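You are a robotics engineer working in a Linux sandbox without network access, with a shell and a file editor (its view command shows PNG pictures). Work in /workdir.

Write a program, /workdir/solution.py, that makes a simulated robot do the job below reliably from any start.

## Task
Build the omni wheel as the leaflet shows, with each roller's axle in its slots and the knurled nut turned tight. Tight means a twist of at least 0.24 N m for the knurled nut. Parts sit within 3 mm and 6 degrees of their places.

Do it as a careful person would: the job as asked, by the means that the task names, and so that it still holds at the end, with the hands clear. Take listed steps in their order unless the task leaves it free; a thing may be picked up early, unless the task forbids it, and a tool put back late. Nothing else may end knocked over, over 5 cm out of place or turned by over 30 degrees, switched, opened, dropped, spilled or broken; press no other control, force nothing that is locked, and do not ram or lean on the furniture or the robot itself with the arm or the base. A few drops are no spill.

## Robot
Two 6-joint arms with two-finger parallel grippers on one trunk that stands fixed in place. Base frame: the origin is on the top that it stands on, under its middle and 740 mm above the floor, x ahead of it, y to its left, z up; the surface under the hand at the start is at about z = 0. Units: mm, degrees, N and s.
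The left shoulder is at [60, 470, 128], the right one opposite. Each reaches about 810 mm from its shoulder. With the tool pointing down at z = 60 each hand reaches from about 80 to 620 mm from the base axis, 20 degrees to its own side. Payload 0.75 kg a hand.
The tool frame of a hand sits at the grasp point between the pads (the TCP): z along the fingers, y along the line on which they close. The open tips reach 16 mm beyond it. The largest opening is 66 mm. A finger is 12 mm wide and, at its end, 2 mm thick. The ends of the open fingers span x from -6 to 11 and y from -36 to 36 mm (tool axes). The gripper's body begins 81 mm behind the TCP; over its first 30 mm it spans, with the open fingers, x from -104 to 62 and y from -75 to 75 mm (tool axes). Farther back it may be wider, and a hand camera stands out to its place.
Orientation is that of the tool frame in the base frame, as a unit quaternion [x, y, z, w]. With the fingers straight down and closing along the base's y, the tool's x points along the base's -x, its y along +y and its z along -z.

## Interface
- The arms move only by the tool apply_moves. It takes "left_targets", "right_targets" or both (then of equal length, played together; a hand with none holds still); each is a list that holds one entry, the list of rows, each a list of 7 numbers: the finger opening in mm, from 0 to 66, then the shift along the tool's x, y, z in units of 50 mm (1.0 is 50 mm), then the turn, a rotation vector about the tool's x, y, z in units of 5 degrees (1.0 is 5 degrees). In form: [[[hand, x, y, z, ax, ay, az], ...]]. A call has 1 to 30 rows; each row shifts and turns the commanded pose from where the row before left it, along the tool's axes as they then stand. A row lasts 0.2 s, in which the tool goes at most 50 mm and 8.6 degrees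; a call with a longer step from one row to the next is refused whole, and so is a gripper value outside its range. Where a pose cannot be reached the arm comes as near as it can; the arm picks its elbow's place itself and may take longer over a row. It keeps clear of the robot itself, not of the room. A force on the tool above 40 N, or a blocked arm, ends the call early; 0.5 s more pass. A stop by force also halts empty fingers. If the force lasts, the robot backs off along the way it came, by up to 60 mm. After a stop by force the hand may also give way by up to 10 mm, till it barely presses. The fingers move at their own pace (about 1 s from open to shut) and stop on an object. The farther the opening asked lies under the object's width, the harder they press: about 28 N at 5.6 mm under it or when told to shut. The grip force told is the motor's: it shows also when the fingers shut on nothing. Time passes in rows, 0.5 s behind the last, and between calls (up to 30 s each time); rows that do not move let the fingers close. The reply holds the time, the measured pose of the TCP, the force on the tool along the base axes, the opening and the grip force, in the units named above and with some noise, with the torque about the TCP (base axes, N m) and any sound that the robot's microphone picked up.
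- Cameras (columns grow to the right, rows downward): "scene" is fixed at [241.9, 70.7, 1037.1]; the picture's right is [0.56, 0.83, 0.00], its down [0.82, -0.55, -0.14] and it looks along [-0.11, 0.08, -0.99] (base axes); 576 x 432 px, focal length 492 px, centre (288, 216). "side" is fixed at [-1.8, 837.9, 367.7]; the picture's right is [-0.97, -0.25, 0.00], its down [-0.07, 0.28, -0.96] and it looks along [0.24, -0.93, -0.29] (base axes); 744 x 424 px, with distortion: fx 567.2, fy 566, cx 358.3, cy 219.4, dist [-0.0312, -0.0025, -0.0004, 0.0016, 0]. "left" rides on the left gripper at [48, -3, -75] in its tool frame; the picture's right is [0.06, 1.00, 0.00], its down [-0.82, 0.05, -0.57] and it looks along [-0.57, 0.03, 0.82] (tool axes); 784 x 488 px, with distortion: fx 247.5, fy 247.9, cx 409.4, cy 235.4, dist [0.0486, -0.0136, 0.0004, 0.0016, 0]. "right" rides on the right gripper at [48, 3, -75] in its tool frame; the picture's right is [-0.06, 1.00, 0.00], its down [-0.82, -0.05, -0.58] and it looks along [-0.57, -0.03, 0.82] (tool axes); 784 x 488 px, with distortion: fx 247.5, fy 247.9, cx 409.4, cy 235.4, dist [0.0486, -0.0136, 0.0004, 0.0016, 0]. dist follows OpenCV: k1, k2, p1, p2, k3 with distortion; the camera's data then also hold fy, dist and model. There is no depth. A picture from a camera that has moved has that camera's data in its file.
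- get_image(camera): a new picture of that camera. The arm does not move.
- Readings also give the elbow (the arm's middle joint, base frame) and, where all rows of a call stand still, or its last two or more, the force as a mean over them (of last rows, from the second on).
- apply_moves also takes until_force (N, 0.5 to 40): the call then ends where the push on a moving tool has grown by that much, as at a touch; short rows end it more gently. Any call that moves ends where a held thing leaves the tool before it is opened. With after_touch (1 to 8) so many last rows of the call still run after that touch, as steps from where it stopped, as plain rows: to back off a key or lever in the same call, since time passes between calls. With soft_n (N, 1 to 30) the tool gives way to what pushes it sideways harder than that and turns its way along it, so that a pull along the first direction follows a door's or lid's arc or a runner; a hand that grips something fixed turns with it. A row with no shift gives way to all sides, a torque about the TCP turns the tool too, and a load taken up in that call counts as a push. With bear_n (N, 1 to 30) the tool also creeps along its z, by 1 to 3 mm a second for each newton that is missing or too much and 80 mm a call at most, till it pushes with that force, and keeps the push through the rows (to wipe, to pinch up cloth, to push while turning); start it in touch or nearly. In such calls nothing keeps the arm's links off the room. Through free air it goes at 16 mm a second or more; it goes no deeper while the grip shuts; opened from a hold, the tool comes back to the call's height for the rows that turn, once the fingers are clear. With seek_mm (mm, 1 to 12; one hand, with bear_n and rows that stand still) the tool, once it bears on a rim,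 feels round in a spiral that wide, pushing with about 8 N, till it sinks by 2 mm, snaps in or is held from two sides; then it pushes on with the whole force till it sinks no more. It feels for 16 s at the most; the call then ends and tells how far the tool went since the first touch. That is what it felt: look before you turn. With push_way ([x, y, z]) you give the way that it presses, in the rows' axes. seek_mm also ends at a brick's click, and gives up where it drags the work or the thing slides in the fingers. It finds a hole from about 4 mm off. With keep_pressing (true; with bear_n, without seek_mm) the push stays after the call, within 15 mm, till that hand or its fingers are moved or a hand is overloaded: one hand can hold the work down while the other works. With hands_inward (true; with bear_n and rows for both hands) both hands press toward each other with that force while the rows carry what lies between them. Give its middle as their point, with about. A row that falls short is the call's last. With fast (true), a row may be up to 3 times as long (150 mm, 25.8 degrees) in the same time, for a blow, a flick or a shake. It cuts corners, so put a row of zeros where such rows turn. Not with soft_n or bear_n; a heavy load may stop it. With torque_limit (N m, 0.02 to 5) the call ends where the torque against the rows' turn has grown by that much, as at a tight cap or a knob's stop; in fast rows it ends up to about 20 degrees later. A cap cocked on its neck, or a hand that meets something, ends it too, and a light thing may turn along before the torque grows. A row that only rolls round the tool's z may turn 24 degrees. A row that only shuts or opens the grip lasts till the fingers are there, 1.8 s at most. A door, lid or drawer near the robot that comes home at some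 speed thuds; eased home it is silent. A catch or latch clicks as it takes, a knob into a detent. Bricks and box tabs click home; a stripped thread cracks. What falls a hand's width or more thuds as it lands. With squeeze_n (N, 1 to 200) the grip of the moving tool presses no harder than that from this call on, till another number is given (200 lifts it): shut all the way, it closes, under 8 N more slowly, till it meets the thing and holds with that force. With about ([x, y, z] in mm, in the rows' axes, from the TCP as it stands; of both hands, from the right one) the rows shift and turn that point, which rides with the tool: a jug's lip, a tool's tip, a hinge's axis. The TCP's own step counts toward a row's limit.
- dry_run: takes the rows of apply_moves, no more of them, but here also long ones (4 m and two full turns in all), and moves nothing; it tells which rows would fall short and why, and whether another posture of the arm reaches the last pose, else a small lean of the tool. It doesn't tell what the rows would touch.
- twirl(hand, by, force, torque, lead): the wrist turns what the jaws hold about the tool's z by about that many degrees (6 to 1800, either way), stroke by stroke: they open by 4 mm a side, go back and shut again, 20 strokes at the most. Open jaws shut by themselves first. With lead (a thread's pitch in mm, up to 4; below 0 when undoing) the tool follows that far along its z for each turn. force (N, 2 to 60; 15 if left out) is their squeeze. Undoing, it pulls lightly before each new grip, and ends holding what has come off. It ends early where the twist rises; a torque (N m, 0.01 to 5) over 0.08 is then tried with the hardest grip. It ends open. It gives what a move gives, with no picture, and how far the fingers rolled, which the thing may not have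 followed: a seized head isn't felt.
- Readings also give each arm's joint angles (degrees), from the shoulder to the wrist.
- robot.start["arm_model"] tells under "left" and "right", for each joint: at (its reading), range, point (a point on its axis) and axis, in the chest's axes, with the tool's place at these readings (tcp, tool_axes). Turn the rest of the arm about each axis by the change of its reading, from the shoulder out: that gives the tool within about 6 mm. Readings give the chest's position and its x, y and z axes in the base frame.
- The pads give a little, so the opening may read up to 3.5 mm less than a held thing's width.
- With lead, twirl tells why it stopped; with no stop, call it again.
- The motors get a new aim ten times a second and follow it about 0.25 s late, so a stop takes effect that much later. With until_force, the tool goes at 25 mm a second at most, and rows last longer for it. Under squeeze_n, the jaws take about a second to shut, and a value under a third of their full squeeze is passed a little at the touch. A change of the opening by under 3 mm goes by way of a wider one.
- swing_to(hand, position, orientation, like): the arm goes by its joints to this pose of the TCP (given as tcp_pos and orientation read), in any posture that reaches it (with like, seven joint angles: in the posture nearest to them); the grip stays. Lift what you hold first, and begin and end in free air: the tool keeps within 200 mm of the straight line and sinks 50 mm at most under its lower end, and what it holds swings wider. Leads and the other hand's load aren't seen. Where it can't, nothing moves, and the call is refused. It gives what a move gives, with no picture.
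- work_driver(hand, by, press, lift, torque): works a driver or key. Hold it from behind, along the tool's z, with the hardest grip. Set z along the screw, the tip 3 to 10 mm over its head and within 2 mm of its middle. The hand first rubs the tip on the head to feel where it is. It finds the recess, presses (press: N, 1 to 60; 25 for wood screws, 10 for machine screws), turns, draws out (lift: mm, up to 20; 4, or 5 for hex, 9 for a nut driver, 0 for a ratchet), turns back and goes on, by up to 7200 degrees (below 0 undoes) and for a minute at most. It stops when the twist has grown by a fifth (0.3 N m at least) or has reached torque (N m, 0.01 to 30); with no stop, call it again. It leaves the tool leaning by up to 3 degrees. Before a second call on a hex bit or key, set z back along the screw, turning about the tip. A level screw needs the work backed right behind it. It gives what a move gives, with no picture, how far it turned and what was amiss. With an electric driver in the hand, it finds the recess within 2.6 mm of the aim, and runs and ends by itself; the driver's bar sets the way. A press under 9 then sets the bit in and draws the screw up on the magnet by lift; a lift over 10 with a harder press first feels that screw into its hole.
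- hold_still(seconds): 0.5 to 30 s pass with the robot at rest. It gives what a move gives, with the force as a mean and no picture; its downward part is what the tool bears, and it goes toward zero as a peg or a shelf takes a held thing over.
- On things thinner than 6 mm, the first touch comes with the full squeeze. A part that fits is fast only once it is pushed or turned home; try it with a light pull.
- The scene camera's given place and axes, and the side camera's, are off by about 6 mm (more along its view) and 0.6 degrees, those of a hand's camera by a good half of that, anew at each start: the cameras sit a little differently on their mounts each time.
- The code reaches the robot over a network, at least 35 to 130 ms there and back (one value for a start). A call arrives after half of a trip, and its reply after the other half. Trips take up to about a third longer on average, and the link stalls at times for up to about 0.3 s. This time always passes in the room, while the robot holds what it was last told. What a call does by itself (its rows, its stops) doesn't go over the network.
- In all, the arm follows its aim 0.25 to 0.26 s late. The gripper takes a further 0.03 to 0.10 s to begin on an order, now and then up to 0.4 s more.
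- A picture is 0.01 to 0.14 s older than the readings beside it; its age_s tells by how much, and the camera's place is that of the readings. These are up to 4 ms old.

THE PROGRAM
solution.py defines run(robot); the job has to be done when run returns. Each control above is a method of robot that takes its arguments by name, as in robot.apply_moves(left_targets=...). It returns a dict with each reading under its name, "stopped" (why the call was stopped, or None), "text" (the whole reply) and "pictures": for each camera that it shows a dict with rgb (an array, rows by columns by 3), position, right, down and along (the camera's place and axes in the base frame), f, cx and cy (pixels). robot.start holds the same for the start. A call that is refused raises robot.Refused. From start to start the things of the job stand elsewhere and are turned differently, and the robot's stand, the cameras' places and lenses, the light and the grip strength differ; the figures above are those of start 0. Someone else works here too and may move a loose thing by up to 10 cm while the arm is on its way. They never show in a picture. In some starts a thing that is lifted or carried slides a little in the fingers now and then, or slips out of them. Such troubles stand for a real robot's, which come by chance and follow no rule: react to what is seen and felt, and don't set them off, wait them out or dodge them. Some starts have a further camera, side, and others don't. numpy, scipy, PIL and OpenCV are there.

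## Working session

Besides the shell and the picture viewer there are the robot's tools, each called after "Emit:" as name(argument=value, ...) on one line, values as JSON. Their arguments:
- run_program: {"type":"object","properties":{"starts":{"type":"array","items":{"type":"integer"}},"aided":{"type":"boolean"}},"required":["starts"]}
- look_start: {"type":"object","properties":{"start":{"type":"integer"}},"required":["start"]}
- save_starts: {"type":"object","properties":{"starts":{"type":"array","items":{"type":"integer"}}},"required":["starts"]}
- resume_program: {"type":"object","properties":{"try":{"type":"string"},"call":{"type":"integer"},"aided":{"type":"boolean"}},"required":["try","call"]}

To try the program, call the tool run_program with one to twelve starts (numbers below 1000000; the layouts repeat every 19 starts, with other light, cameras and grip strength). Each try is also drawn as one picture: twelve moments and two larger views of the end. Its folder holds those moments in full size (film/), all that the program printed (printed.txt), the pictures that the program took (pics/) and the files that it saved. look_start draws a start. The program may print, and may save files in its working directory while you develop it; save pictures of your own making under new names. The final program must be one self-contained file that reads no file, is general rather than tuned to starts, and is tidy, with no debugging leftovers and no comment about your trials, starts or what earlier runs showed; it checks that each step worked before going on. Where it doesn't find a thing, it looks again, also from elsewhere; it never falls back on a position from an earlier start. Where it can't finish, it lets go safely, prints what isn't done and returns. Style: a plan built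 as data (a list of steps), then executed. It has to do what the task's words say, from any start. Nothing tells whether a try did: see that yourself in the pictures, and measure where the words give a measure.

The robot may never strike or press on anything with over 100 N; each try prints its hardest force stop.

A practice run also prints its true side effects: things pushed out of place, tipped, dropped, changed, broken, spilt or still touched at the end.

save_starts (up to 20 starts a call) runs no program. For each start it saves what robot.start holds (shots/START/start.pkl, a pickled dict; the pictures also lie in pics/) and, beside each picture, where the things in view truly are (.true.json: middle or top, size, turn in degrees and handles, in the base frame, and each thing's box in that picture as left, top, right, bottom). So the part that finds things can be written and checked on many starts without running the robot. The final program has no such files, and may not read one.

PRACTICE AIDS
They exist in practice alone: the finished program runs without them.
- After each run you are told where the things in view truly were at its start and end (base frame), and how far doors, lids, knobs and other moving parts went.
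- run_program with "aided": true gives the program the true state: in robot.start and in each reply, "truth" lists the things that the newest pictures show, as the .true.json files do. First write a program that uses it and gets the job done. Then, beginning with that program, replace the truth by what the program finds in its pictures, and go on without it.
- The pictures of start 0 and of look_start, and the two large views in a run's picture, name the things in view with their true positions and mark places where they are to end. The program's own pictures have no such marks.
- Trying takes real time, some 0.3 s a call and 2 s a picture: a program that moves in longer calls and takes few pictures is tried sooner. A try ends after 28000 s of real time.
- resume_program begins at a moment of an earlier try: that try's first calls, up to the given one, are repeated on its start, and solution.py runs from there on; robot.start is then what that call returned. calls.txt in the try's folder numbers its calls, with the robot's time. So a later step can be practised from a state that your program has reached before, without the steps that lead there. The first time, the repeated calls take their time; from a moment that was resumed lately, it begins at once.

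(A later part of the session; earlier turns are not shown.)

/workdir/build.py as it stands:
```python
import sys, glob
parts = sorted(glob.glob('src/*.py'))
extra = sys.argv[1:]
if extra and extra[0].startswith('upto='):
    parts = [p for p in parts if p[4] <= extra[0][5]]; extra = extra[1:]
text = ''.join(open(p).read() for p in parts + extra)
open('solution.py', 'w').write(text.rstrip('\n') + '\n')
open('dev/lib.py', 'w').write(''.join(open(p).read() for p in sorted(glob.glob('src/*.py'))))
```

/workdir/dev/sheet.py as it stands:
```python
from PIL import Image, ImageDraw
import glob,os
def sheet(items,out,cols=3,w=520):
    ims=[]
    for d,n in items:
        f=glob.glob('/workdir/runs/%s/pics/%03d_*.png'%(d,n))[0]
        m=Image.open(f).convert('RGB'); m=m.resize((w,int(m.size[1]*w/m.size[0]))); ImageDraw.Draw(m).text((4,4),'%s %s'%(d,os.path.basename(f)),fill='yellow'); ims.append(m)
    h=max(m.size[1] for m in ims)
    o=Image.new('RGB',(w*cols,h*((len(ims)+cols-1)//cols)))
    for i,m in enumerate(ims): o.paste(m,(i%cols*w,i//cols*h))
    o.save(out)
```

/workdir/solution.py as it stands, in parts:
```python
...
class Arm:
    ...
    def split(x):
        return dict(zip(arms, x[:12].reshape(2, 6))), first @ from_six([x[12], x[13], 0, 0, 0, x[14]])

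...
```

View /workdir/runs/044_start445/film.png

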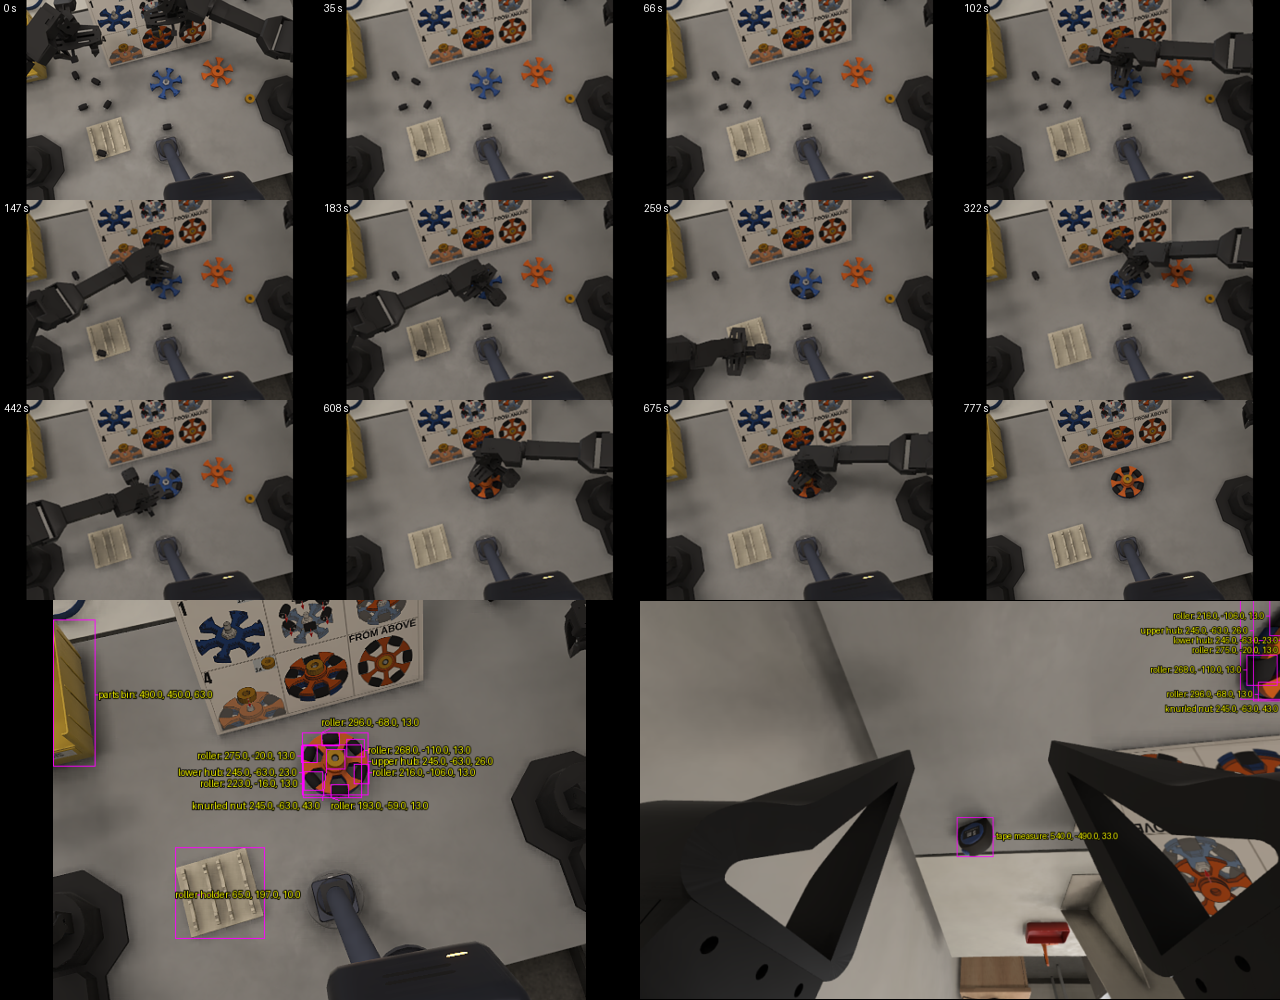

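Emit:
run_program(starts=[446,447,448,449,450,451,452,453,454,455,456,457], aided=false)

```text
start 446: the program ran to its end; ended at 698 s after 488 calls; force stops 0; side effects: none; picture: runs/045_start446/film.png
truly, at the start (base frame, mm): lower hub middle [217.0, 71.0, 23.0], turned -102.0 degrees; roller middle [-4.0, 223.0, 12.0], turned 138.0 degrees; roller middle [390.0, 346.0, 12.0], turned 121.0 degrees; roller middle [313.0, 175.0, 12.0], turned 171.0 degrees; roller middle [94.0, 203.0, 12.0], turned 49.0 degrees; roller middle [348.0, 122.0, 12.0], turned 160.0 degrees; roller middle [79.0, 112.0, 12.0], turned -103.0 degrees; upper hub middle [201.0, -198.0, 10.0], turned 3.0 degrees; knurled nut middle [390.0, -135.0, 8.0], turned -124.0 degrees; tape measure middle [590.0, -390.0, 33.0], turned -65.0 degrees; roller holder middle [255.0, 280.0, 10.0], turned -90.0 degrees; parts bin middle [540.0, 550.0, 63.0], turned -90.0 degrees; leaflet middle [550.0, 78.0, 133.0], turned -94.0 degrees
truly, at the end (base frame, mm): lower hub middle [216.0, 74.0, 23.0], turned -116.0 degrees; roller middle [244.0, 30.0, 13.0], turned -146.0 degrees; roller middle [163.0, 70.0, 13.0], turned 94.0 degrees; roller middle [268.0, 78.0, 13.0], turned 94.0 degrees; roller middle [186.0, 117.0, 13.0], turned 34.0 degrees; roller middle [238.0, 121.0, 13.0], turned 154.0 degrees; roller middle [192.0, 27.0, 13.0], turned -26.0 degrees; upper hub middle [215.0, 74.0, 26.0], turned 64.0 degrees; knurled nut middle [216.0, 74.0, 43.0], turned 167.0 degrees; roller holder middle [255.0, 280.0, 10.0], turned -90.0 degrees; parts bin middle [540.0, 550.0, 63.0], turned -90.0 degrees; tape measure middle [590.0, -390.0, 33.0], turned -65.0 degrees
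The wheel is built and its nut is tight.

start 447: the program ran to its end; ended at 719 s after 437 calls; force stops 0; side effects: none; picture: runs/045_start447/film.png
truly, at the start (base frame, mm): lower hub middle [194.0, -27.0, 23.0], turned -135.0 degrees; roller middle [389.0, 184.0, 12.0], turned 121.0 degrees; roller middle [248.0, 285.0, 12.0], turned -162.0 degrees; roller middle [204.0, 148.0, 17.0], turned 32.0 degrees; roller middle [48.0, 234.0, 12.0], turned -38.0 degrees; roller middle [422.0, 251.0, 12.0], turned 26.0 degrees; roller middle [130.0, 143.0, 12.0], turned 96.0 degrees; upper hub middle [253.0, -263.0, 10.0], turned -141.0 degrees; knurled nut middle [55.0, -168.0, 8.0], turned 67.0 degrees; tape measure middle [590.0, -490.0, 33.0], turned -65.0 degrees; roller holder middle [255.0, 180.0, 10.0], turned -90.0 degrees; parts bin middle [540.0, 450.0, 63.0], turned -90.0 degrees; leaflet middle [501.0, -128.0, 133.0], turned -81.0 degrees
truly, at the end (base frame, mm): lower hub middle [194.0, -33.0, 23.0], turned -154.0 degrees; roller middle [198.0, 19.0, 13.0], turned -4.0 degrees; roller middle [151.0, -3.0, 13.0], turned -125.0 degrees; roller middle [147.0, -55.0, 13.0], turned 116.0 degrees; roller middle [237.0, -62.0, 13.0], turned -125.0 degrees; roller middle [190.0, -85.0, 13.0], turned 176.0 degrees; roller middle [241.0, -11.0, 13.0], turned 116.0 degrees; upper hub middle [194.0, -33.0, 26.0], turned 145.0 degrees; knurled nut middle [194.0, -33.0, 43.0], turned 85.0 degrees; parts bin middle [540.0, 450.0, 63.0], turned -90.0 degrees; roller holder middle [255.0, 180.0, 10.0], turned -90.0 degrees; tape measure middle [590.0, -490.0, 33.0], turned -65.0 degrees; leaflet middle [501.0, -128.0, 133.0],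 turned -81.0 degrees
The wheel is built and its nut is tight.

start 448: the program ran to its end; ended at 785 s after 518 calls; force stops 0; side effects: none; picture: runs/045_start448/film.png
truly, at the start (base frame, mm): lower hub middle [303.0, 5.0, 23.0], turned -115.0 degrees; roller middle [276.0, 316.0, 12.0], turned -142.0 degrees; roller middle [86.0, -30.0, 12.0], turned 122.0 degrees; roller middle [455.0, 247.0, 12.0], turned 14.0 degrees; roller middle [71.0, 274.0, 12.0], turned 168.0 degrees; roller middle [177.0, 70.0, 12.0], turned -98.0 degrees; roller middle [388.0, 155.0, 12.0], turned -9.0 degrees; upper hub middle [275.0, -174.0, 10.0], turned 98.0 degrees; knurled nut middle [185.0, -373.0, 8.0], turned -140.0 degrees; roller holder middle [255.0, 180.0, 10.0], turned -90.0 degrees; leaflet middle [531.0, -131.0, 133.0], turned -88.0 degrees; parts bin middle [540.0, 450.0, 63.0], turned -90.0 degrees
truly, at the end (base frame, mm): lower hub middle [284.0, 19.0, 23.0], turned -151.0 degrees; roller middle [285.0, 71.0, 13.0], turned 179.0 degrees; roller middle [239.0, -6.0, 13.0], turned 119.0 degrees; roller middle [329.0, -7.0, 13.0], turned -121.0 degrees; roller middle [284.0, -33.0, 13.0], turned 180.0 degrees; roller middle [239.0, 46.0, 13.0], turned -121.0 degrees; roller middle [330.0, 45.0, 13.0], turned -61.0 degrees; upper hub middle [284.0, 19.0, 26.0], turned 149.0 degrees; knurled nut middle [284.0, 19.0, 43.0], turned 176.0 degrees; parts bin middle [540.0, 450.0, 63.0], turned -90.0 degrees; roller holder middle [255.0, 180.0, 10.0], turned -90.0 degrees; tape measure middle [590.0, -490.0, 33.0], turned -65.0 degrees
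Setback (lay roller 5 in its slots): the fingers did not close on the roller
The wheel is built and its nut is tight.

start 449: the program ran to its end; ended at 904 s after 557 calls; force stops 0; side effects: none; picture: runs/045_start449/film.png
truly, at the start (base frame, mm): lower hub middle [252.0, 77.0, 23.0], turned -87.0 degrees; roller middle [104.0, 341.0, 12.0], turned 91.0 degrees; roller middle [368.0, 73.0, 12.0], turned -172.0 degrees; roller middle [360.0, 124.0, 12.0], turned -153.0 degrees; roller middle [125.0, 172.0, 12.0], turned -53.0 degrees; roller middle [172.0, 373.0, 12.0], turned -85.0 degrees; roller middle [494.0, 308.0, 12.0], turned 95.0 degrees; upper hub middle [257.0, -146.0, 10.0], turned 158.0 degrees; knurled nut middle [58.0, -265.0, 8.0], turned -12.0 degrees; leaflet middle [537.0, -10.0, 133.0], turned -95.0 degrees; roller holder middle [255.0, 280.0, 10.0], turned -90.0 degrees
truly, at the end (base frame, mm): lower hub middle [215.0, 96.0, 23.0], turned 162.0 degrees; roller middle [176.0, 62.0, 13.0], turned -48.0 degrees; roller middle [166.0, 112.0, 13.0], turned 72.0 degrees; roller middle [265.0, 80.0, 13.0], turned 72.0 degrees; roller middle [226.0, 45.0, 13.0], turned -168.0 degrees; roller middle [204.0, 147.0, 13.0], turned -168.0 degrees; roller middle [253.0, 131.0, 13.0], turned 132.0 degrees; upper hub middle [215.0, 96.0, 26.0], turned -18.0 degrees; knurled nut middle [215.0, 96.0, 43.0], turned -103.0 degrees; roller holder middle [255.0, 280.0, 10.0], turned -90.0 degrees; parts bin middle [540.0, 550.0, 63.0], turned -90.0 degrees; tape measure middle [590.0, -390.0, 33.0], turned -65.0 degrees
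Setback (lay roller 1 in its slots): the roller is not where it was
The wheel is built and its nut is tight.

start 450: the program ran to its end; ended at 873 s after 536 calls; force stops 0; side effects: none; picture: runs/045_start450/film.png
truly, at the start (base frame, mm): lower hub middle [305.0, 20.0, 23.0], turned -78.0 degrees; roller middle [512.0, 216.0, 12.0], turned 179.0 degrees; roller middle [190.0, 205.0, 12.0], turned -32.0 degrees; roller middle [339.0, 126.0, 12.0], turned -99.0 degrees; roller middle [182.0, -1.0, 12.0], turned -75.0 degrees; roller middle [202.0, 324.0, 12.0], turned 80.0 degrees; roller middle [432.0, 200.0, 12.0], turned 90.0 degrees; upper hub middle [309.0, -154.0, 10.0], turned -174.0 degrees; knurled nut middle [389.0, -297.0, 8.0], turned 173.0 degrees; roller holder middle [305.0, 230.0, 10.0], turned -90.0 degrees; leaflet middle [572.0, -45.0, 133.0], turned -94.0 degrees
truly, at the end (base frame, mm): lower hub middle [332.0, 3.0, 23.0], turned -111.0 degrees; roller middle [313.0, -46.0, 13.0], turned 159.0 degrees; roller middle [299.0, 43.0, 13.0], turned -140.0 degrees; roller middle [351.0, 52.0, 13.0], turned -21.0 degrees; roller middle [281.0, -6.0, 13.0], turned -81.0 degrees; roller middle [365.0, -38.0, 13.0], turned 40.0 degrees; roller middle [383.0, 11.0, 13.0], turned -81.0 degrees; upper hub middle [332.0, 3.0, 26.0], turned 69.0 degrees; knurled nut middle [332.0, 3.0, 43.0], turned -80.0 degrees; roller holder middle [305.0, 230.0, 10.0], turned -90.0 degrees; parts bin middle [590.0, 500.0, 63.0], turned -90.0 degrees; tape measure middle [640.0, -440.0, 33.0], turned -65.0 degrees
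Setback (calibrate the arms): the views of the lower hub do not agree
Setback (give the lower hub room): the fingers did not close on the lower hub
The wheel is built and its nut is tight.

start 451: the program ran to its end; ended at 844 s after 521 calls; force stops 0; side effects: none; picture: runs/045_start451/film.png
truly, at the start (base frame, mm): lower hub middle [312.0, -128.0, 23.0], turned 5.0 degrees; roller middle [298.0, 238.0, 12.0], turned -59.0 degrees; roller middle [116.0, 147.0, 12.0], turned 119.0 degrees; roller middle [148.0, 26.0, 12.0], turned 89.0 degrees; roller middle [515.0, 190.0, 12.0], turned 169.0 degrees; roller middle [455.0, -40.0, 12.0], turned 147.0 degrees; roller middle [191.0, 191.0, 12.0], turned 96.0 degrees; upper hub middle [310.0, -369.0, 10.0], turned 112.0 degrees; knurled nut middle [168.0, -243.0, 8.0], turned 170.0 degrees; roller holder middle [305.0, 130.0, 10.0], turned -90.0 degrees; leaflet middle [604.0, -73.0, 133.0], turned -88.0 degrees; parts bin middle [590.0, 400.0, 63.0], turned -90.0 degrees
truly, at the end (base frame, mm): lower hub middle [295.0, -155.0, 23.0], turned -84.0 degrees; roller middle [337.0, -124.0, 13.0], turned 126.0 degrees; roller middle [290.0, -103.0, 13.0], turned 6.0 degrees; roller middle [254.0, -187.0, 13.0], turned -54.0 degrees; roller middle [301.0, -207.0, 13.0], turned -174.0 degrees; roller middle [247.0, -134.0, 13.0], turned 66.0 degrees; roller middle [343.0, -177.0, 13.0], turned -113.0 degrees; upper hub middle [295.0, -155.0, 26.0], turned 156.0 degrees; knurled nut middle [295.0, -155.0, 43.0], turned 16.0 degrees; parts bin middle [590.0, 400.0, 63.0], turned -90.0 degrees; roller holder middle [305.0, 130.0, 10.0], turned -90.0 degrees; tape measure middle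 [640.0, -540.0, 33.0], turned -65.0 degrees
The wheel is built and its nut is tight.

start 452: the program ran to its end; ended at 1198 s after 712 calls; force stops 0; side effects: none; picture: runs/045_start452/film.png
truly, at the start (base frame, mm): lower hub middle [364.0, -10.0, 23.0], turned 20.0 degrees; roller middle [212.0, 102.0, 12.0], turned -135.0 degrees; roller middle [265.0, 263.0, 17.0], turned 26.0 degrees; roller middle [376.0, 344.0, 12.0], turned -156.0 degrees; roller middle [457.0, 273.0, 12.0], turned 98.0 degrees; roller middle [417.0, 164.0, 12.0], turned 9.0 degrees; roller middle [120.0, 277.0, 12.0], turned 153.0 degrees; upper hub middle [154.0, -130.0, 10.0], turned -141.0 degrees; knurled nut middle [393.0, -280.0, 8.0], turned -116.0 degrees; leaflet middle [591.0, -46.0, 133.0], turned -89.0 degrees; roller holder middle [305.0, 230.0, 10.0], turned -90.0 degrees
truly, at the end (base frame, mm): lower hub middle [354.0, -14.0, 23.0], turned 27.0 degrees; roller middle [351.0, -66.0, 13.0], turned 177.0 degrees; roller middle [397.0, -43.0, 13.0], turned 57.0 degrees; roller middle [311.0, 14.0, 13.0], turned -123.0 degrees; roller middle [357.0, 37.0, 13.0], turned 177.0 degrees; roller middle [401.0, 9.0, 13.0], turned 117.0 degrees; roller middle [308.0, -38.0, 13.0], turned 117.0 degrees; upper hub middle [354.0, -14.0, 26.0], turned -93.0 degrees; knurled nut middle [354.0, -14.0, 43.0], turned 158.0 degrees; roller holder middle [305.0, 230.0, 10.0], turned -90.0 degrees; parts bin middle [590.0, 500.0, 63.0], turned -90.0 degrees; tape measure middle [640.0, -440.0, 33.0], turned -65.0 degrees
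The wheel is built and its nut is tight.

start 453: the program ran to its end; ended at 729 s after 462 calls; force stops 0; side effects: none; picture: runs/045_start453/film.png
truly, at the start (base frame, mm): lower hub middle [285.0, 11.0, 23.0], turned -90.0 degrees; roller middle [169.0, 84.0, 12.0], turned -90.0 degrees; roller middle [107.0, 183.0, 12.0], turned -17.0 degrees; roller middle [396.0, 322.0, 12.0], turned 74.0 degrees; roller middle [189.0, 315.0, 12.0], turned 155.0 degrees; roller middle [449.0, 51.0, 12.0], turned 138.0 degrees; roller middle [307.0, 143.0, 12.0], turned -1.0 degrees; upper hub middle [337.0, -158.0, 10.0], turned -170.0 degrees; knurled nut middle [150.0, -277.0, 8.0], turned -153.0 degrees; roller holder middle [305.0, 230.0, 10.0], turned -90.0 degrees; leaflet middle [606.0, 47.0, 133.0], turned -92.0 degrees; parts bin middle [590.0, 500.0, 63.0], turned -90.0 degrees
truly, at the end (base frame, mm): lower hub middle [261.0, 31.0, 23.0], turned -154.0 degrees; roller middle [258.0, -21.0, 13.0], turned 176.0 degrees; roller middle [305.0, 3.0, 13.0], turned -124.0 degrees; roller middle [264.0, 83.0, 13.0], turned -4.0 degrees; roller middle [215.0, 8.0, 13.0], turned -64.0 degrees; roller middle [218.0, 60.0, 13.0], turned 56.0 degrees; roller middle [308.0, 55.0, 13.0], turned -64.0 degrees; upper hub middle [261.0, 31.0, 26.0], turned -154.0 degrees; knurled nut middle [261.0, 31.0, 43.0], turned 52.0 degrees; roller holder middle [305.0, 230.0, 10.0], turned -90.0 degrees; parts bin middle [590.0, 500.0, 63.0], turned -90.0 degrees; tape measure middle [640.0, -440.0, 33.0], turned -65.0 degrees
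The wheel is built and its nut is tight.

start 454: the program ran to its end; ended at 753 s after 557 calls; force stops 0; side effects: none; picture: runs/045_start454/film.png
truly, at the start (base frame, mm): lower hub middle [247.0, -18.0, 23.0], turned -84.0 degrees; roller middle [2.0, 122.0, 12.0], turned -146.0 degrees; roller middle [349.0, -84.0, 12.0], turned -84.0 degrees; roller middle [68.0, 119.0, 12.0], turned -7.0 degrees; roller middle [283.0, 346.0, 12.0], turned 61.0 degrees; roller middle [120.0, 70.0, 12.0], turned 164.0 degrees; roller middle [435.0, 270.0, 12.0], turned -158.0 degrees; upper hub middle [214.0, -245.0, 10.0], turned -8.0 degrees; knurled nut middle [384.0, -263.0, 8.0], turned 35.0 degrees; roller holder middle [255.0, 180.0, 10.0], turned -90.0 degrees; leaflet middle [532.0, -11.0, 133.0], turned -89.0 degrees; parts bin middle [540.0, 450.0, 63.0], turned -90.0 degrees
truly, at the end (base frame, mm): lower hub middle [242.0, -18.0, 23.0], turned -87.0 degrees; roller middle [285.0, 11.0, 13.0], turned 123.0 degrees; roller middle [245.0, -70.0, 13.0], turned -177.0 degrees; roller middle [239.0, 34.0, 13.0], turned 3.0 degrees; roller middle [195.0, 5.0, 13.0], turned -117.0 degrees; roller middle [199.0, -47.0, 13.0], turned -57.0 degrees; roller middle [288.0, -42.0, 13.0], turned -117.0 degrees; upper hub middle [242.0, -18.0, 26.0], turned 93.0 degrees; knurled nut middle [242.0, -18.0, 43.0], turned -43.0 degrees; parts bin middle [540.0, 450.0, 63.0], turned -90.0 degrees; roller holder middle [255.0, 180.0, 10.0], turned -90.0 degrees; tape measure middle [590.0, -490.0, 33.0], turned -65.0 degrees
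The wheel is built and its nut is tight.

start 455: the program ran to its end; ended at 702 s after 452 calls; force stops 0; side effects: none; picture: runs/045_start455/film.png
truly, at the start (base frame, mm): lower hub middle [260.0, 36.0, 23.0], turned -21.0 degrees; roller middle [389.0, 90.0, 12.0], turned 82.0 degrees; roller middle [103.0, 198.0, 12.0], turned -25.0 degrees; roller middle [338.0, 360.0, 12.0], turned 119.0 degrees; roller middle [269.0, 363.0, 12.0], turned 158.0 degrees; roller middle [95.0, 43.0, 12.0], turned 105.0 degrees; roller middle [402.0, 202.0, 12.0], turned -97.0 degrees; upper hub middle [316.0, -171.0, 10.0], turned 42.0 degrees; knurled nut middle [165.0, -254.0, 8.0], turned 0.0 degrees; roller holder middle [305.0, 230.0, 10.0], turned -90.0 degrees; leaflet middle [574.0, 5.0, 133.0], turned -97.0 degrees; parts bin middle [590.0, 500.0, 63.0], turned -90.0 degrees
truly, at the end (base frame, mm): lower hub middle [240.0, -43.0, 23.0], turned -25.0 degrees; roller middle [282.0, -13.0, 13.0], turned 125.0 degrees; roller middle [235.0, 9.0, 13.0], turned 5.0 degrees; roller middle [197.0, -72.0, 13.0], turned 125.0 degrees; roller middle [192.0, -21.0, 13.0], turned 65.0 degrees; roller middle [244.0, -95.0, 13.0], turned 5.0 degrees; roller middle [287.0, -65.0, 13.0], turned 65.0 degrees; upper hub middle [240.0, -43.0, 26.0], turned 155.0 degrees; knurled nut middle [240.0, -43.0, 43.0], turned -131.0 degrees; roller holder middle [305.0, 230.0, 10.0], turned -90.0 degrees; parts bin middle [590.0, 500.0, 63.0], turned -90.0 degrees; tape measure middle [640.0, -440.0, 33.0], turned -65.0 degrees
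Setback (calibrate the arms): the views of the lower hub do not agree
The wheel is built and its nut is tight.

start 456: the program ran to its end; ended at 760 s after 483 calls; force stops 0; side effects: none; picture: runs/045_start456/film.png
truly, at the start (base frame, mm): lower hub middle [173.0, -14.0, 23.0], turned 20.0 degrees; roller middle [246.0, 99.0, 12.0], turned 168.0 degrees; roller middle [333.0, 134.0, 12.0], turned -76.0 degrees; roller middle [58.0, 248.0, 12.0], turned -45.0 degrees; roller middle [200.0, 345.0, 12.0], turned 179.0 degrees; roller middle [18.0, 170.0, 12.0], turned 122.0 degrees; roller middle [381.0, 285.0, 12.0], turned -131.0 degrees; upper hub middle [257.0, -190.0, 10.0], turned -1.0 degrees; knurled nut middle [184.0, -312.0, 8.0], turned 109.0 degrees; leaflet middle [477.0, -19.0, 133.0], turned -95.0 degrees; roller holder middle [205.0, 230.0, 10.0], turned -90.0 degrees; parts bin middle [490.0, 500.0, 63.0], turned -90.0 degrees
truly, at the end (base frame, mm): lower hub middle [163.0, -37.0, 23.0], turned 4.0 degrees; roller middle [185.0, 10.0, 13.0], turned 154.0 degrees; roller middle [214.0, -33.0, 13.0], turned 94.0 degrees; roller middle [110.0, -40.0, 13.0], turned 94.0 degrees; roller middle [139.0, -84.0, 13.0], turned 154.0 degrees; roller middle [133.0, 7.0, 13.0], turned 34.0 degrees; roller middle [191.0, -80.0, 13.0], turned -146.0 degrees; upper hub middle [163.0, -37.0, 26.0], turned 64.0 degrees; knurled nut middle [163.0, -37.0, 43.0], turned 64.0 degrees; parts bin middle [490.0, 500.0, 63.0], turned -90.0 degrees; tape measure middle [540.0, -440.0, 33.0], turned -65.0 degrees; roller holder middle [205.0, 230.0, 10.0], turned -90.0 degrees
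The wheel is built and its nut is tight.

start 457: the program ran to its end; ended at 762 s after 494 calls; force stops 0; side effects: none; picture: runs/045_start457/film.png
truly, at the start (base frame, mm): lower hub middle [203.0, -41.0, 23.0], turned -103.0 degrees; roller middle [91.0, -19.0, 12.0], turned -121.0 degrees; roller middle [281.0, 262.0, 19.0], turned 75.0 degrees; roller middle [216.0, 101.0, 12.0], turned 55.0 degrees; roller middle [397.0, 233.0, 12.0], turned 166.0 degrees; roller middle [98.0, 221.0, 12.0], turned 19.0 degrees; roller middle [384.0, 286.0, 12.0], turned 176.0 degrees; upper hub middle [138.0, -259.0, 10.0], turned 74.0 degrees; knurled nut middle [259.0, -351.0, 8.0], turned 108.0 degrees; leaflet middle [491.0, -48.0, 133.0], turned -91.0 degrees; roller holder middle [255.0, 230.0, 10.0], turned -90.0 degrees
truly, at the end (base frame, mm): lower hub middle [191.0, -60.0, 23.0], turned -160.0 degrees; roller middle [142.0, -78.0, 13.0], turned 110.0 degrees; roller middle [151.0, -26.0, 13.0], turned 50.0 degrees; roller middle [241.0, -42.0, 13.0], turned 110.0 degrees; roller middle [201.0, -8.0, 13.0], turned 170.0 degrees; roller middle [232.0, -93.0, 13.0], turned -130.0 degrees; roller middle [183.0, -111.0, 13.0], turned 170.0 degrees; upper hub middle [192.0, -60.0, 26.0], turned -40.0 degrees; knurled nut middle [191.0, -60.0, 43.0], turned 143.0 degrees; roller holder middle [256.0, 232.0, 10.0], turned -92.0 degrees; parts bin middle [540.0, 500.0, 63.0], turned -90.0 degrees; tape measure middle [590.0, -440.0, 33.0], turned -65.0 degrees
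The wheel is built and its nut is tight.
```

```bash
cd /workdir; cmp solution.py keep/solution_043.py && echo same
python3 - <<'E'
import glob,os
for d in sorted(glob.glob('/workdir/runs/04[345]_start*')):
    L=[l.split() for l in open(d+'/calls.txt')]
    gaps=[];n=0
    for l in L:
        if l[3]=='get_image':
            gaps.append(n);n=0
        elif l[3]=='apply_moves': n+=1
    print(os.path.basename(d),L[-1][1],'long runs of moves near the end:',[g for g in gaps[-25:] if g>=19])
E
ls runs/045_start452/pics | grep png | tail -75 | tr '\n' ' '
```

```text
same
043_start414 839.1 long runs of moves near the end: [21]
043_start416 727.6 long runs of moves near the end: [28]
043_start424 733.7 long runs of moves near the end: [26]
043_start425 802.0 long runs of moves near the end: [24]
043_start426 824.5 long runs of moves near the end: [27]
043_start427 764.9 long runs of moves near the end: [23]
043_start428 740.9 long runs of moves near the end: [26]
043_start429 916.8 long runs of moves near the end: [24]
043_start430 891.2 long runs of moves near the end: [25]
043_start431 748.1 long runs of moves near the end: [35]
043_start432 1124.7 long runs of moves near the end: [37, 37, 37]
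043_start433 869.8 long runs of moves near the end: [34]
044_start434 751.7 long runs of moves near the end: [32]
044_start435 853.9 long runs of moves near the end: [37, 36, 37]
044_start436 945.3 long runs of moves near the end: [37, 37, 34]
044_start437 849.4 long runs of moves near the end: [26]
044_start438 736.6 long runs of moves near the end: [20]
044_start439 856.0 long runs of moves near the end: [20]
044_start440 979.1 long runs of moves near the end: [27, 27, 27]
044_start441 777.8 long runs of moves near the end: [32]
044_start442 934.6 long runs of moves near the end: [37, 30]
044_start443 695.1 long runs of moves near the end: [23]
044_start444 698.1 long runs of moves near the end: [25]
044_start445 776.7 long runs of moves near the end: [23]
045_start446 698.0 long runs of moves near the end: [29]
045_start447 718.6 long runs of moves near the end: [29]
045_start448 784.9 long runs of moves near the end: [25]
045_start449 903.7 long runs of moves near the end: [29]
045_start450 872.9 long runs of moves near the end: [29]
045_start451 844.2 long runs of moves near the end: [23]
045_start452 1197.5 long runs of moves near the end: [37, 37, 37, 37, 37, 37]
045_start453 729.2 long runs of moves near the end: [28]
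045_start454 752.6 long runs of moves near the end: [22]
045_start455 702.0 long runs of moves near the end: [21]
045_start456 760.2 long runs of moves near the end: [24]
045_start457 762.1 long runs of moves near the end: [30]
124_left.png 137_left.png 140_left.png 142_left.png 154_left.png 156_left.png 159_left.png 171_left.png 173_left.png 175_left.png 187_left.png 191_left.png 193_left.png 205_left.png 207_left.png 219_right.png 230_right.png 233_right.png 235_right.png 246_right.png 250_left.png 263_left.png 265_left.png 276_right.png 289_right.png 291_right.png 293_right.png 304_right.png 308_left.png 319_left.png 323_left.png 334_right.png 348_right.png 350_right.png 352_right.png 365_right.png 367_right.png 370_right.png 382_right.png 384_right.png 387_right.png 404_right.png 406_right.png 417_right.png 419_right.png 421_right.png 431_right.png 433_right.png 440_right.png 446_right.png 449_right.png 456_right.png 462_right.png 464_right.png 471_right.png 478_right.png 480_right.png 486_right.png 488_right.png 494_right.png 496_right.png 504_right.png 543_right.png 545_right.png 585_right.png 587_right.png 594_right.png 634_right.png 636_right.png 675_right.png 677_right.png 684_right.png 723_right.png 725_right.png 765_right.png 
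```

View /workdir/runs/045_start452/film.png

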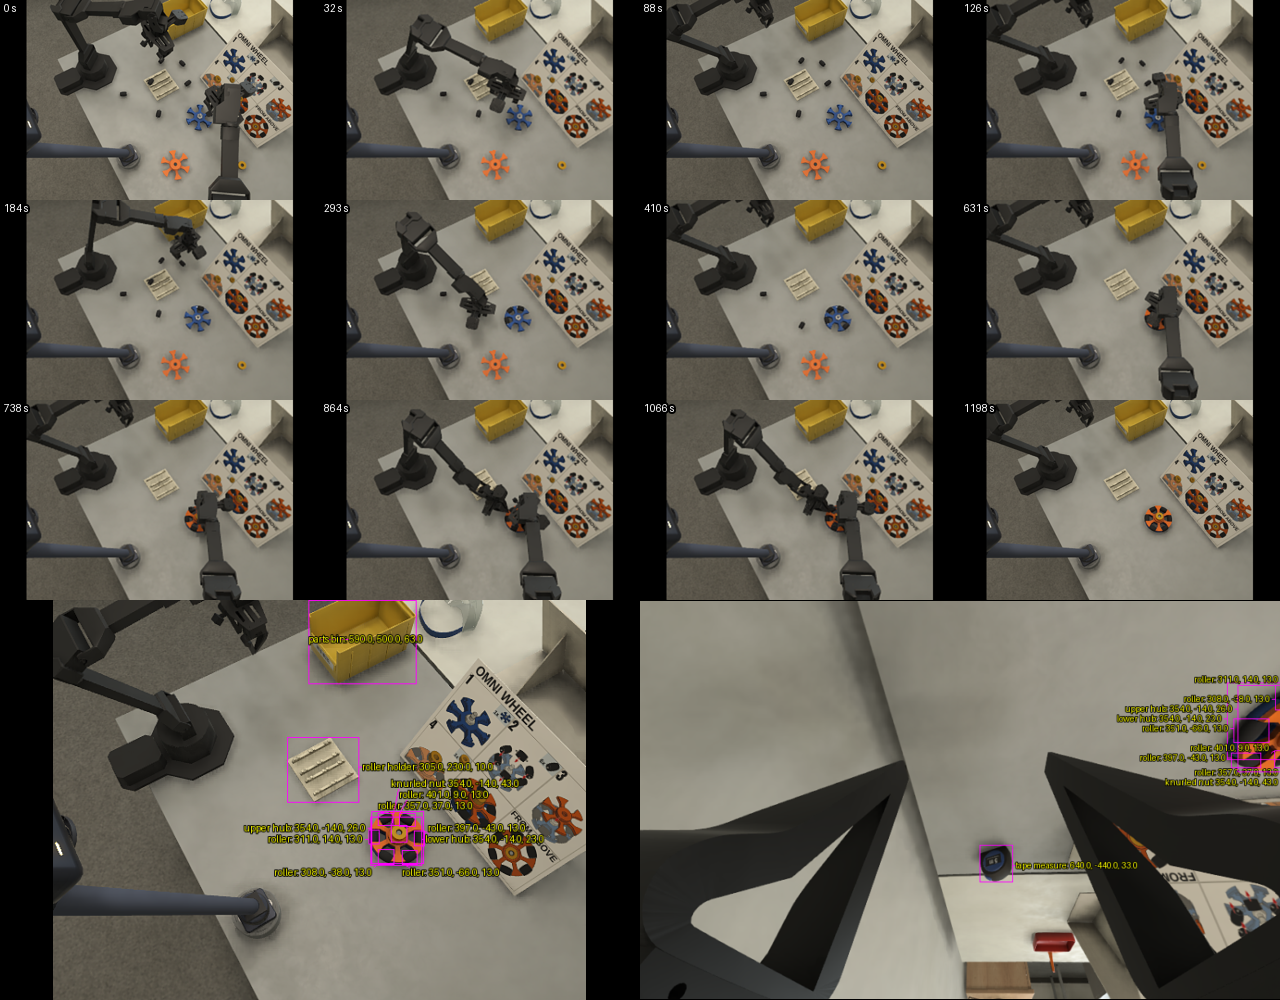

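```bash
cd /workdir; cat dev/debug.py; python3 -c "
import sys; sys.path.insert(0,'dev')
from sheet import sheet
d='045_start452'
sheet([(d,n) for n in (494,496,504,543,545,585,594,634,636,675,684,723,725,765)],'v/s452.png',4,392)"
```

```text
# ============================================================================ DEBUG (not in the final file)
import pickle, time, traceback
np.set_printoptions(precision=1, suppress=True, linewidth=200)
DBG = {"n": 0, "t": 0.0, "truth": None, "log": [], "depth": 0, "job": None, "stack": []}
TRACE = open("trace.txt", "w")

def say(*a):
    TRACE.write("%3d %5.0f %s%s\n" % (DBG["n"], DBG["t"], "  " * DBG["depth"], " ".join(str(x) for x in a))); TRACE.flush()

class Proxy:
    def __init__(self, robot):
        self._r, self.start, self.Refused = robot, robot.start, robot.Refused
    def __getattr__(self, name):
        f = getattr(self._r, name)
        def g(**k):
            r = f(**k); DBG["n"] += 1
            DBG["t"] = r.get("t", DBG["t"])
            if r.get("truth"): DBG["truth"] = r["truth"]
            if r.get("stopped"): say("STOPPED", r["stopped"])
            for line in r.get("text", "").split("\n"):
                if "sound" in line or "heard" in line or "short" in line: say("TEXT", line)
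            if name == "get_image" and k["camera"] == "scene": DBG["log"].append((DBG["n"], "scene", list(DBG["stack"]), None, None, None, r.get("truth")))
            return r
        return g

def brief(x):
    if isinstance(x, Arm): return x.side
    if isinstance(x, Kind): return x.name
    if isinstance(x, Part): return "%s@%s" % (x.kind.name, brief(x.pose))
    if isinstance(x, Hold): return "hold(%.1f,%s,%d,%d)" % (x.cost, brief(x.tool), x.opening, x.width)
    if isinstance(x, Fit): return "fit(%s,%d,%.2f)" % (brief(x.pose), x.count, x.share)
    if isinstance(x, np.ndarray) and x.shape == (4, 4): return "(%.1f %.1f %.1f h%.1f t%.1f)" % (*x[:3, 3], heading(x), tilt(x))
    if isinstance(x, np.ndarray) and x.size > 12: return "arr"
    if isinstance(x, (list, tuple)): return "[" + " ".join(brief(y) for y in x) + "]"
    if isinstance(x, float): return "%.2f" % x
    if isinstance(x, (Picture, Shape)): return ""
    return str(x)

def traced(cls, name, after=None, quiet=False):
    f = getattr(cls, name)
    def g(self, *a, **k):
        if not quiet: say(name, *[brief(x) for x in a])
        DBG["depth"] += 1; DBG["stack"].append(name)
        try:
            r = f(self, *a, **k)
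            if after: say(name if quiet else "=", after(self, r, *a))
            return r
        except Setback as e:
            say("!!", name, e); raise
        finally:
            DBG["depth"] -= 1; DBG["stack"].pop()
    setattr(cls, name, g)
    return g

def true(name):
    return [(t["centre"], t["yaw"], t["tilt"]) for t in DBG["truth"] or [] if t["name"] == name]

_look = Arm.look
def look(self):
    p = _look(self)
    job = DBG["job"]
    DBG["log"].append((DBG["n"], self.side, list(DBG["stack"]), self.pose, self.mount, self.opening, DBG["truth"],
                       dict(hub=job.hub, held=self.held, load=self.load and self.load.name, seated=set(job.seated), nut=job.nut_height, q=self.q, leaflet=job.leaflet)))
    return p
Arm.look = look
_init = Job.__init__
def init(self, robot):
    _init(self, robot); DBG["job"] = self
Job.__init__ = init

_fit_near, _seated, _fit_shape = fit_near, is_seated_roller, fit_shape
def fit_near(picture, shape, guess, doubt, slack):
    f = _fit_near(picture, shape, guess, doubt, slack)
    if shape.colour in ("blue", "orange"): say("  fit", shape.colour, brief(f))
    return f
def is_seated_roller(picture, seat):
    f = fit_shape(picture, ROLLER, seat, (2, 2, 3, 0.01, 4, 4), (5, 4, 3, 2)); r = _seated(picture, seat)
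    say("  seat", r, to_six(inv(seat) @ f.pose), f.count, "%.2f" % f.share)
    return r

q2 = lambda q: "[" + " ".join("%.2f" % v for v in q[:5]) + "]"
force = lambda a: np.array(a.reply[a.side + "_ft_force"])
traced(Arm, "nudge", lambda s, r, ab, h: "h%.1f miss %s F%s" % (h, to_six(inv(ab(h)) @ s.pose), force(s)), True)
traced(Arm, "lower", lambda s, r, ab, h: "h%.1f miss %s F%s" % (h, to_six(inv(ab(h)) @ s.pose), force(s)), True)
traced(Arm, "set_grip", lambda s, r, o, *a: "%.1f -> %.1f" % (o, s.opening), True)
traced(Arm, "turn", lambda s, r, by, *a: "%.0f stop %s roll %.0f twist %.2f F%s %s q%s" % (by, r, s.roll, s.twist, force(s), brief(s.pose), q2(s.q)), True)
traced(Arm, "press", lambda s, r, f: "%s %.0f F%s q%s aim%s" % (s.side, f, force(s), q2(s.q), q2(s.aim)), True)
traced(Arm, "sweep", lambda s, r, q: "%s tip %s q %s F%s" % (s.side, carry(s.pose, FINGERTIP), s.q, force(s)), True)
traced(Arm, "resume")
traced(Arm, "descend", lambda s, r, *a: "ok" if r else "BLOCKED", True)
_follow = Arm.follow
def follow(self, path, rest=0):
    path = np.vstack([self.q, path]); _follow(self, path[1:], rest)
    DBG["leads"].append((self.side, self.q, self.aim - self.q, path[-1] - path[max(len(path) - 4, 0)], rest, bool(self.load)))
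Arm.follow = follow
DBG["leads"] = []
traced(Arm, "calibrate_mount", lambda s, r: "%s %s %s" % (s.side, "%.2f" % s.mount_share, to_six(s.mount)), True)
traced(Bench, "move", lambda s, r, a, g: "%s to %s miss %s roll %.0f" % (a.side, brief(g), a.miss(g), a.roll), True)
traced(Bench, "notice", lambda s, r, *a: brief(r), True)
traced(Bench, "overlook", lambda s, r: "leaflet %s bin %s" % (brief(s.leaflet), len(s.bin) and np.min(s.bin, 0)), True)
traced(Bench, "see_load", lambda s, r, a, p: brief(a.held) + " pitch %.1f" % np.degrees(np.arcsin(a.held[2, 0])), True)
traced(Bench, "approach", lambda s, r, *a: brief(r))
for name in ("take", "put_down", "lay_aside", "search"): traced(Bench, name)
traced(Job, "see_nut", lambda s, r, p: "%s true %s" % (s.nut_height and round(s.nut_height, 1), true("knurled nut")), True)
for name in ("around_nut", "stroke"): traced(Job, name)
afters = {"calibrate": lambda s, r: "%s %s scene %s" % (s.arms[0].offsets, s.arms[1].offsets, s.scene_error),
          "tighten": lambda s, r: "twists %s true %s %s" % (" ".join("%.2f" % t for t in s.twists), true("knurled nut"), true("lower hub")),
          "inspect": lambda s, r: "%s %s %s" % (s.seated, s.covered, s.nut_height)}
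_new = {name: traced(Job, name, afters.get(name)) for name in {step.action.__name__ for step in PLAN}}
PLAN[:] = [step._replace(action=_new[step.action.__name__]) for step in PLAN]
_run = run
def run(robot):
    try:
        _run(Proxy(robot))
    except Exception:
        print(traceback.format_exc()[-300:]); say(traceback.format_exc())
    finally:
        print("t=%.0f calls=%d cpu=%.0f" % (DBG["t"], DBG["n"], time.process_time()))
        pickle.dump(DBG["log"], open("log.pkl", "wb")); pickle.dump(DBG["leads"], open("leads.pkl", "wb"))
```

View /workdir/v/s452.png

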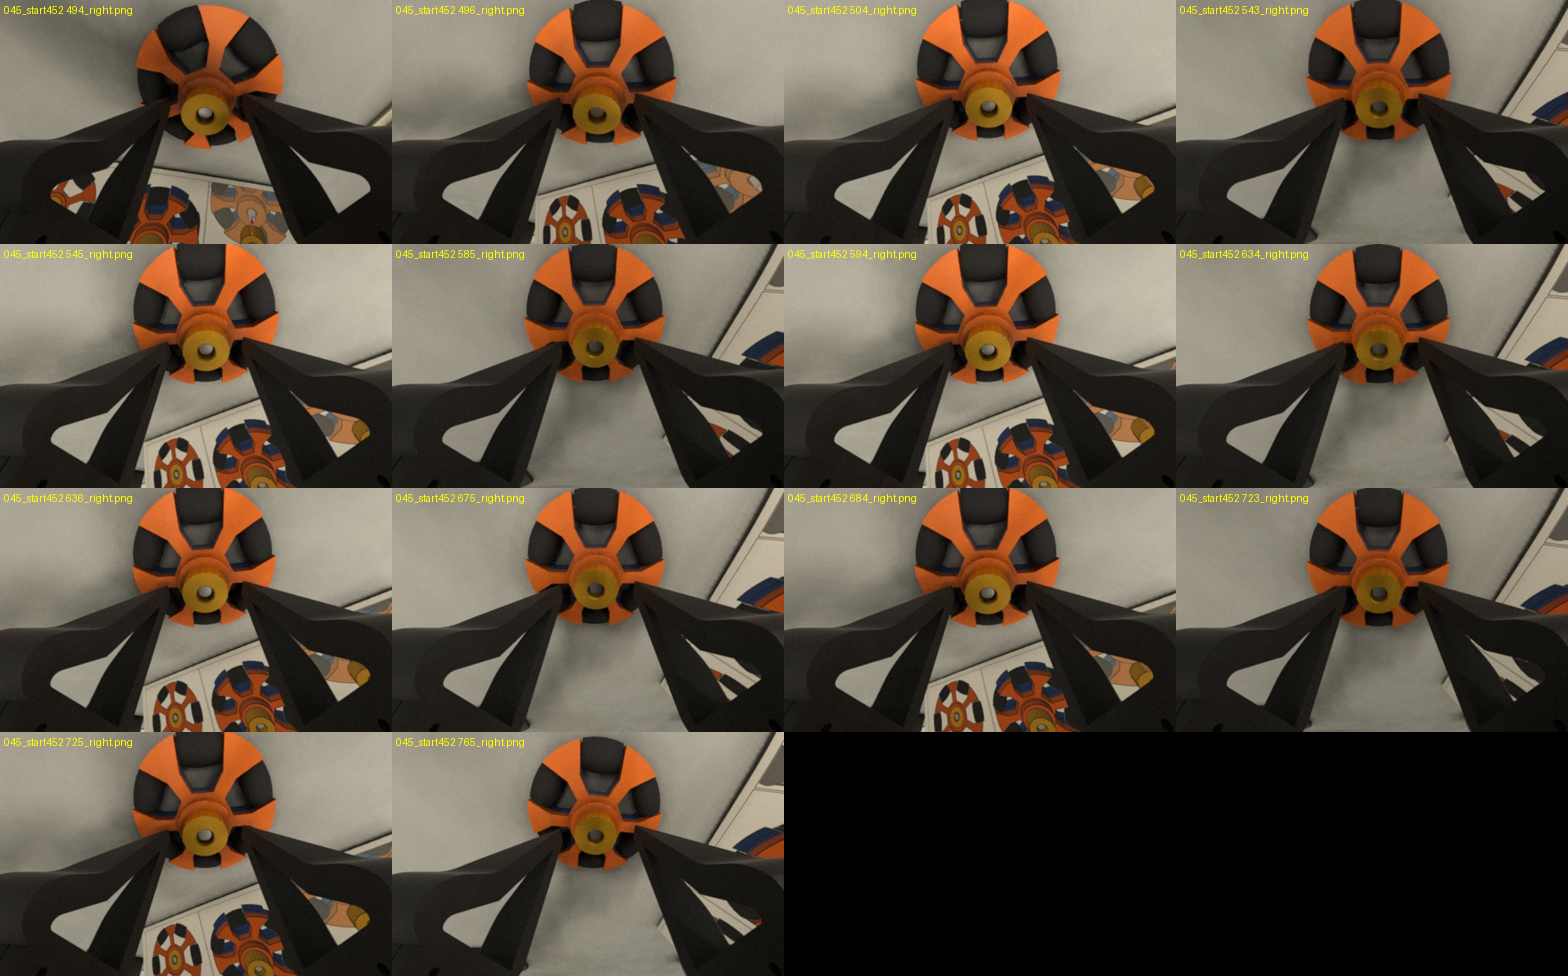

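```bash
cd /workdir; python3 build.py dev/debug.py; cd /tmp/mk; timeout 300 python3 /workdir/dev/mock.py 300 301 /workdir/solution.py 2>&1 | tail -3
```

```text
ok 1 of 1
```

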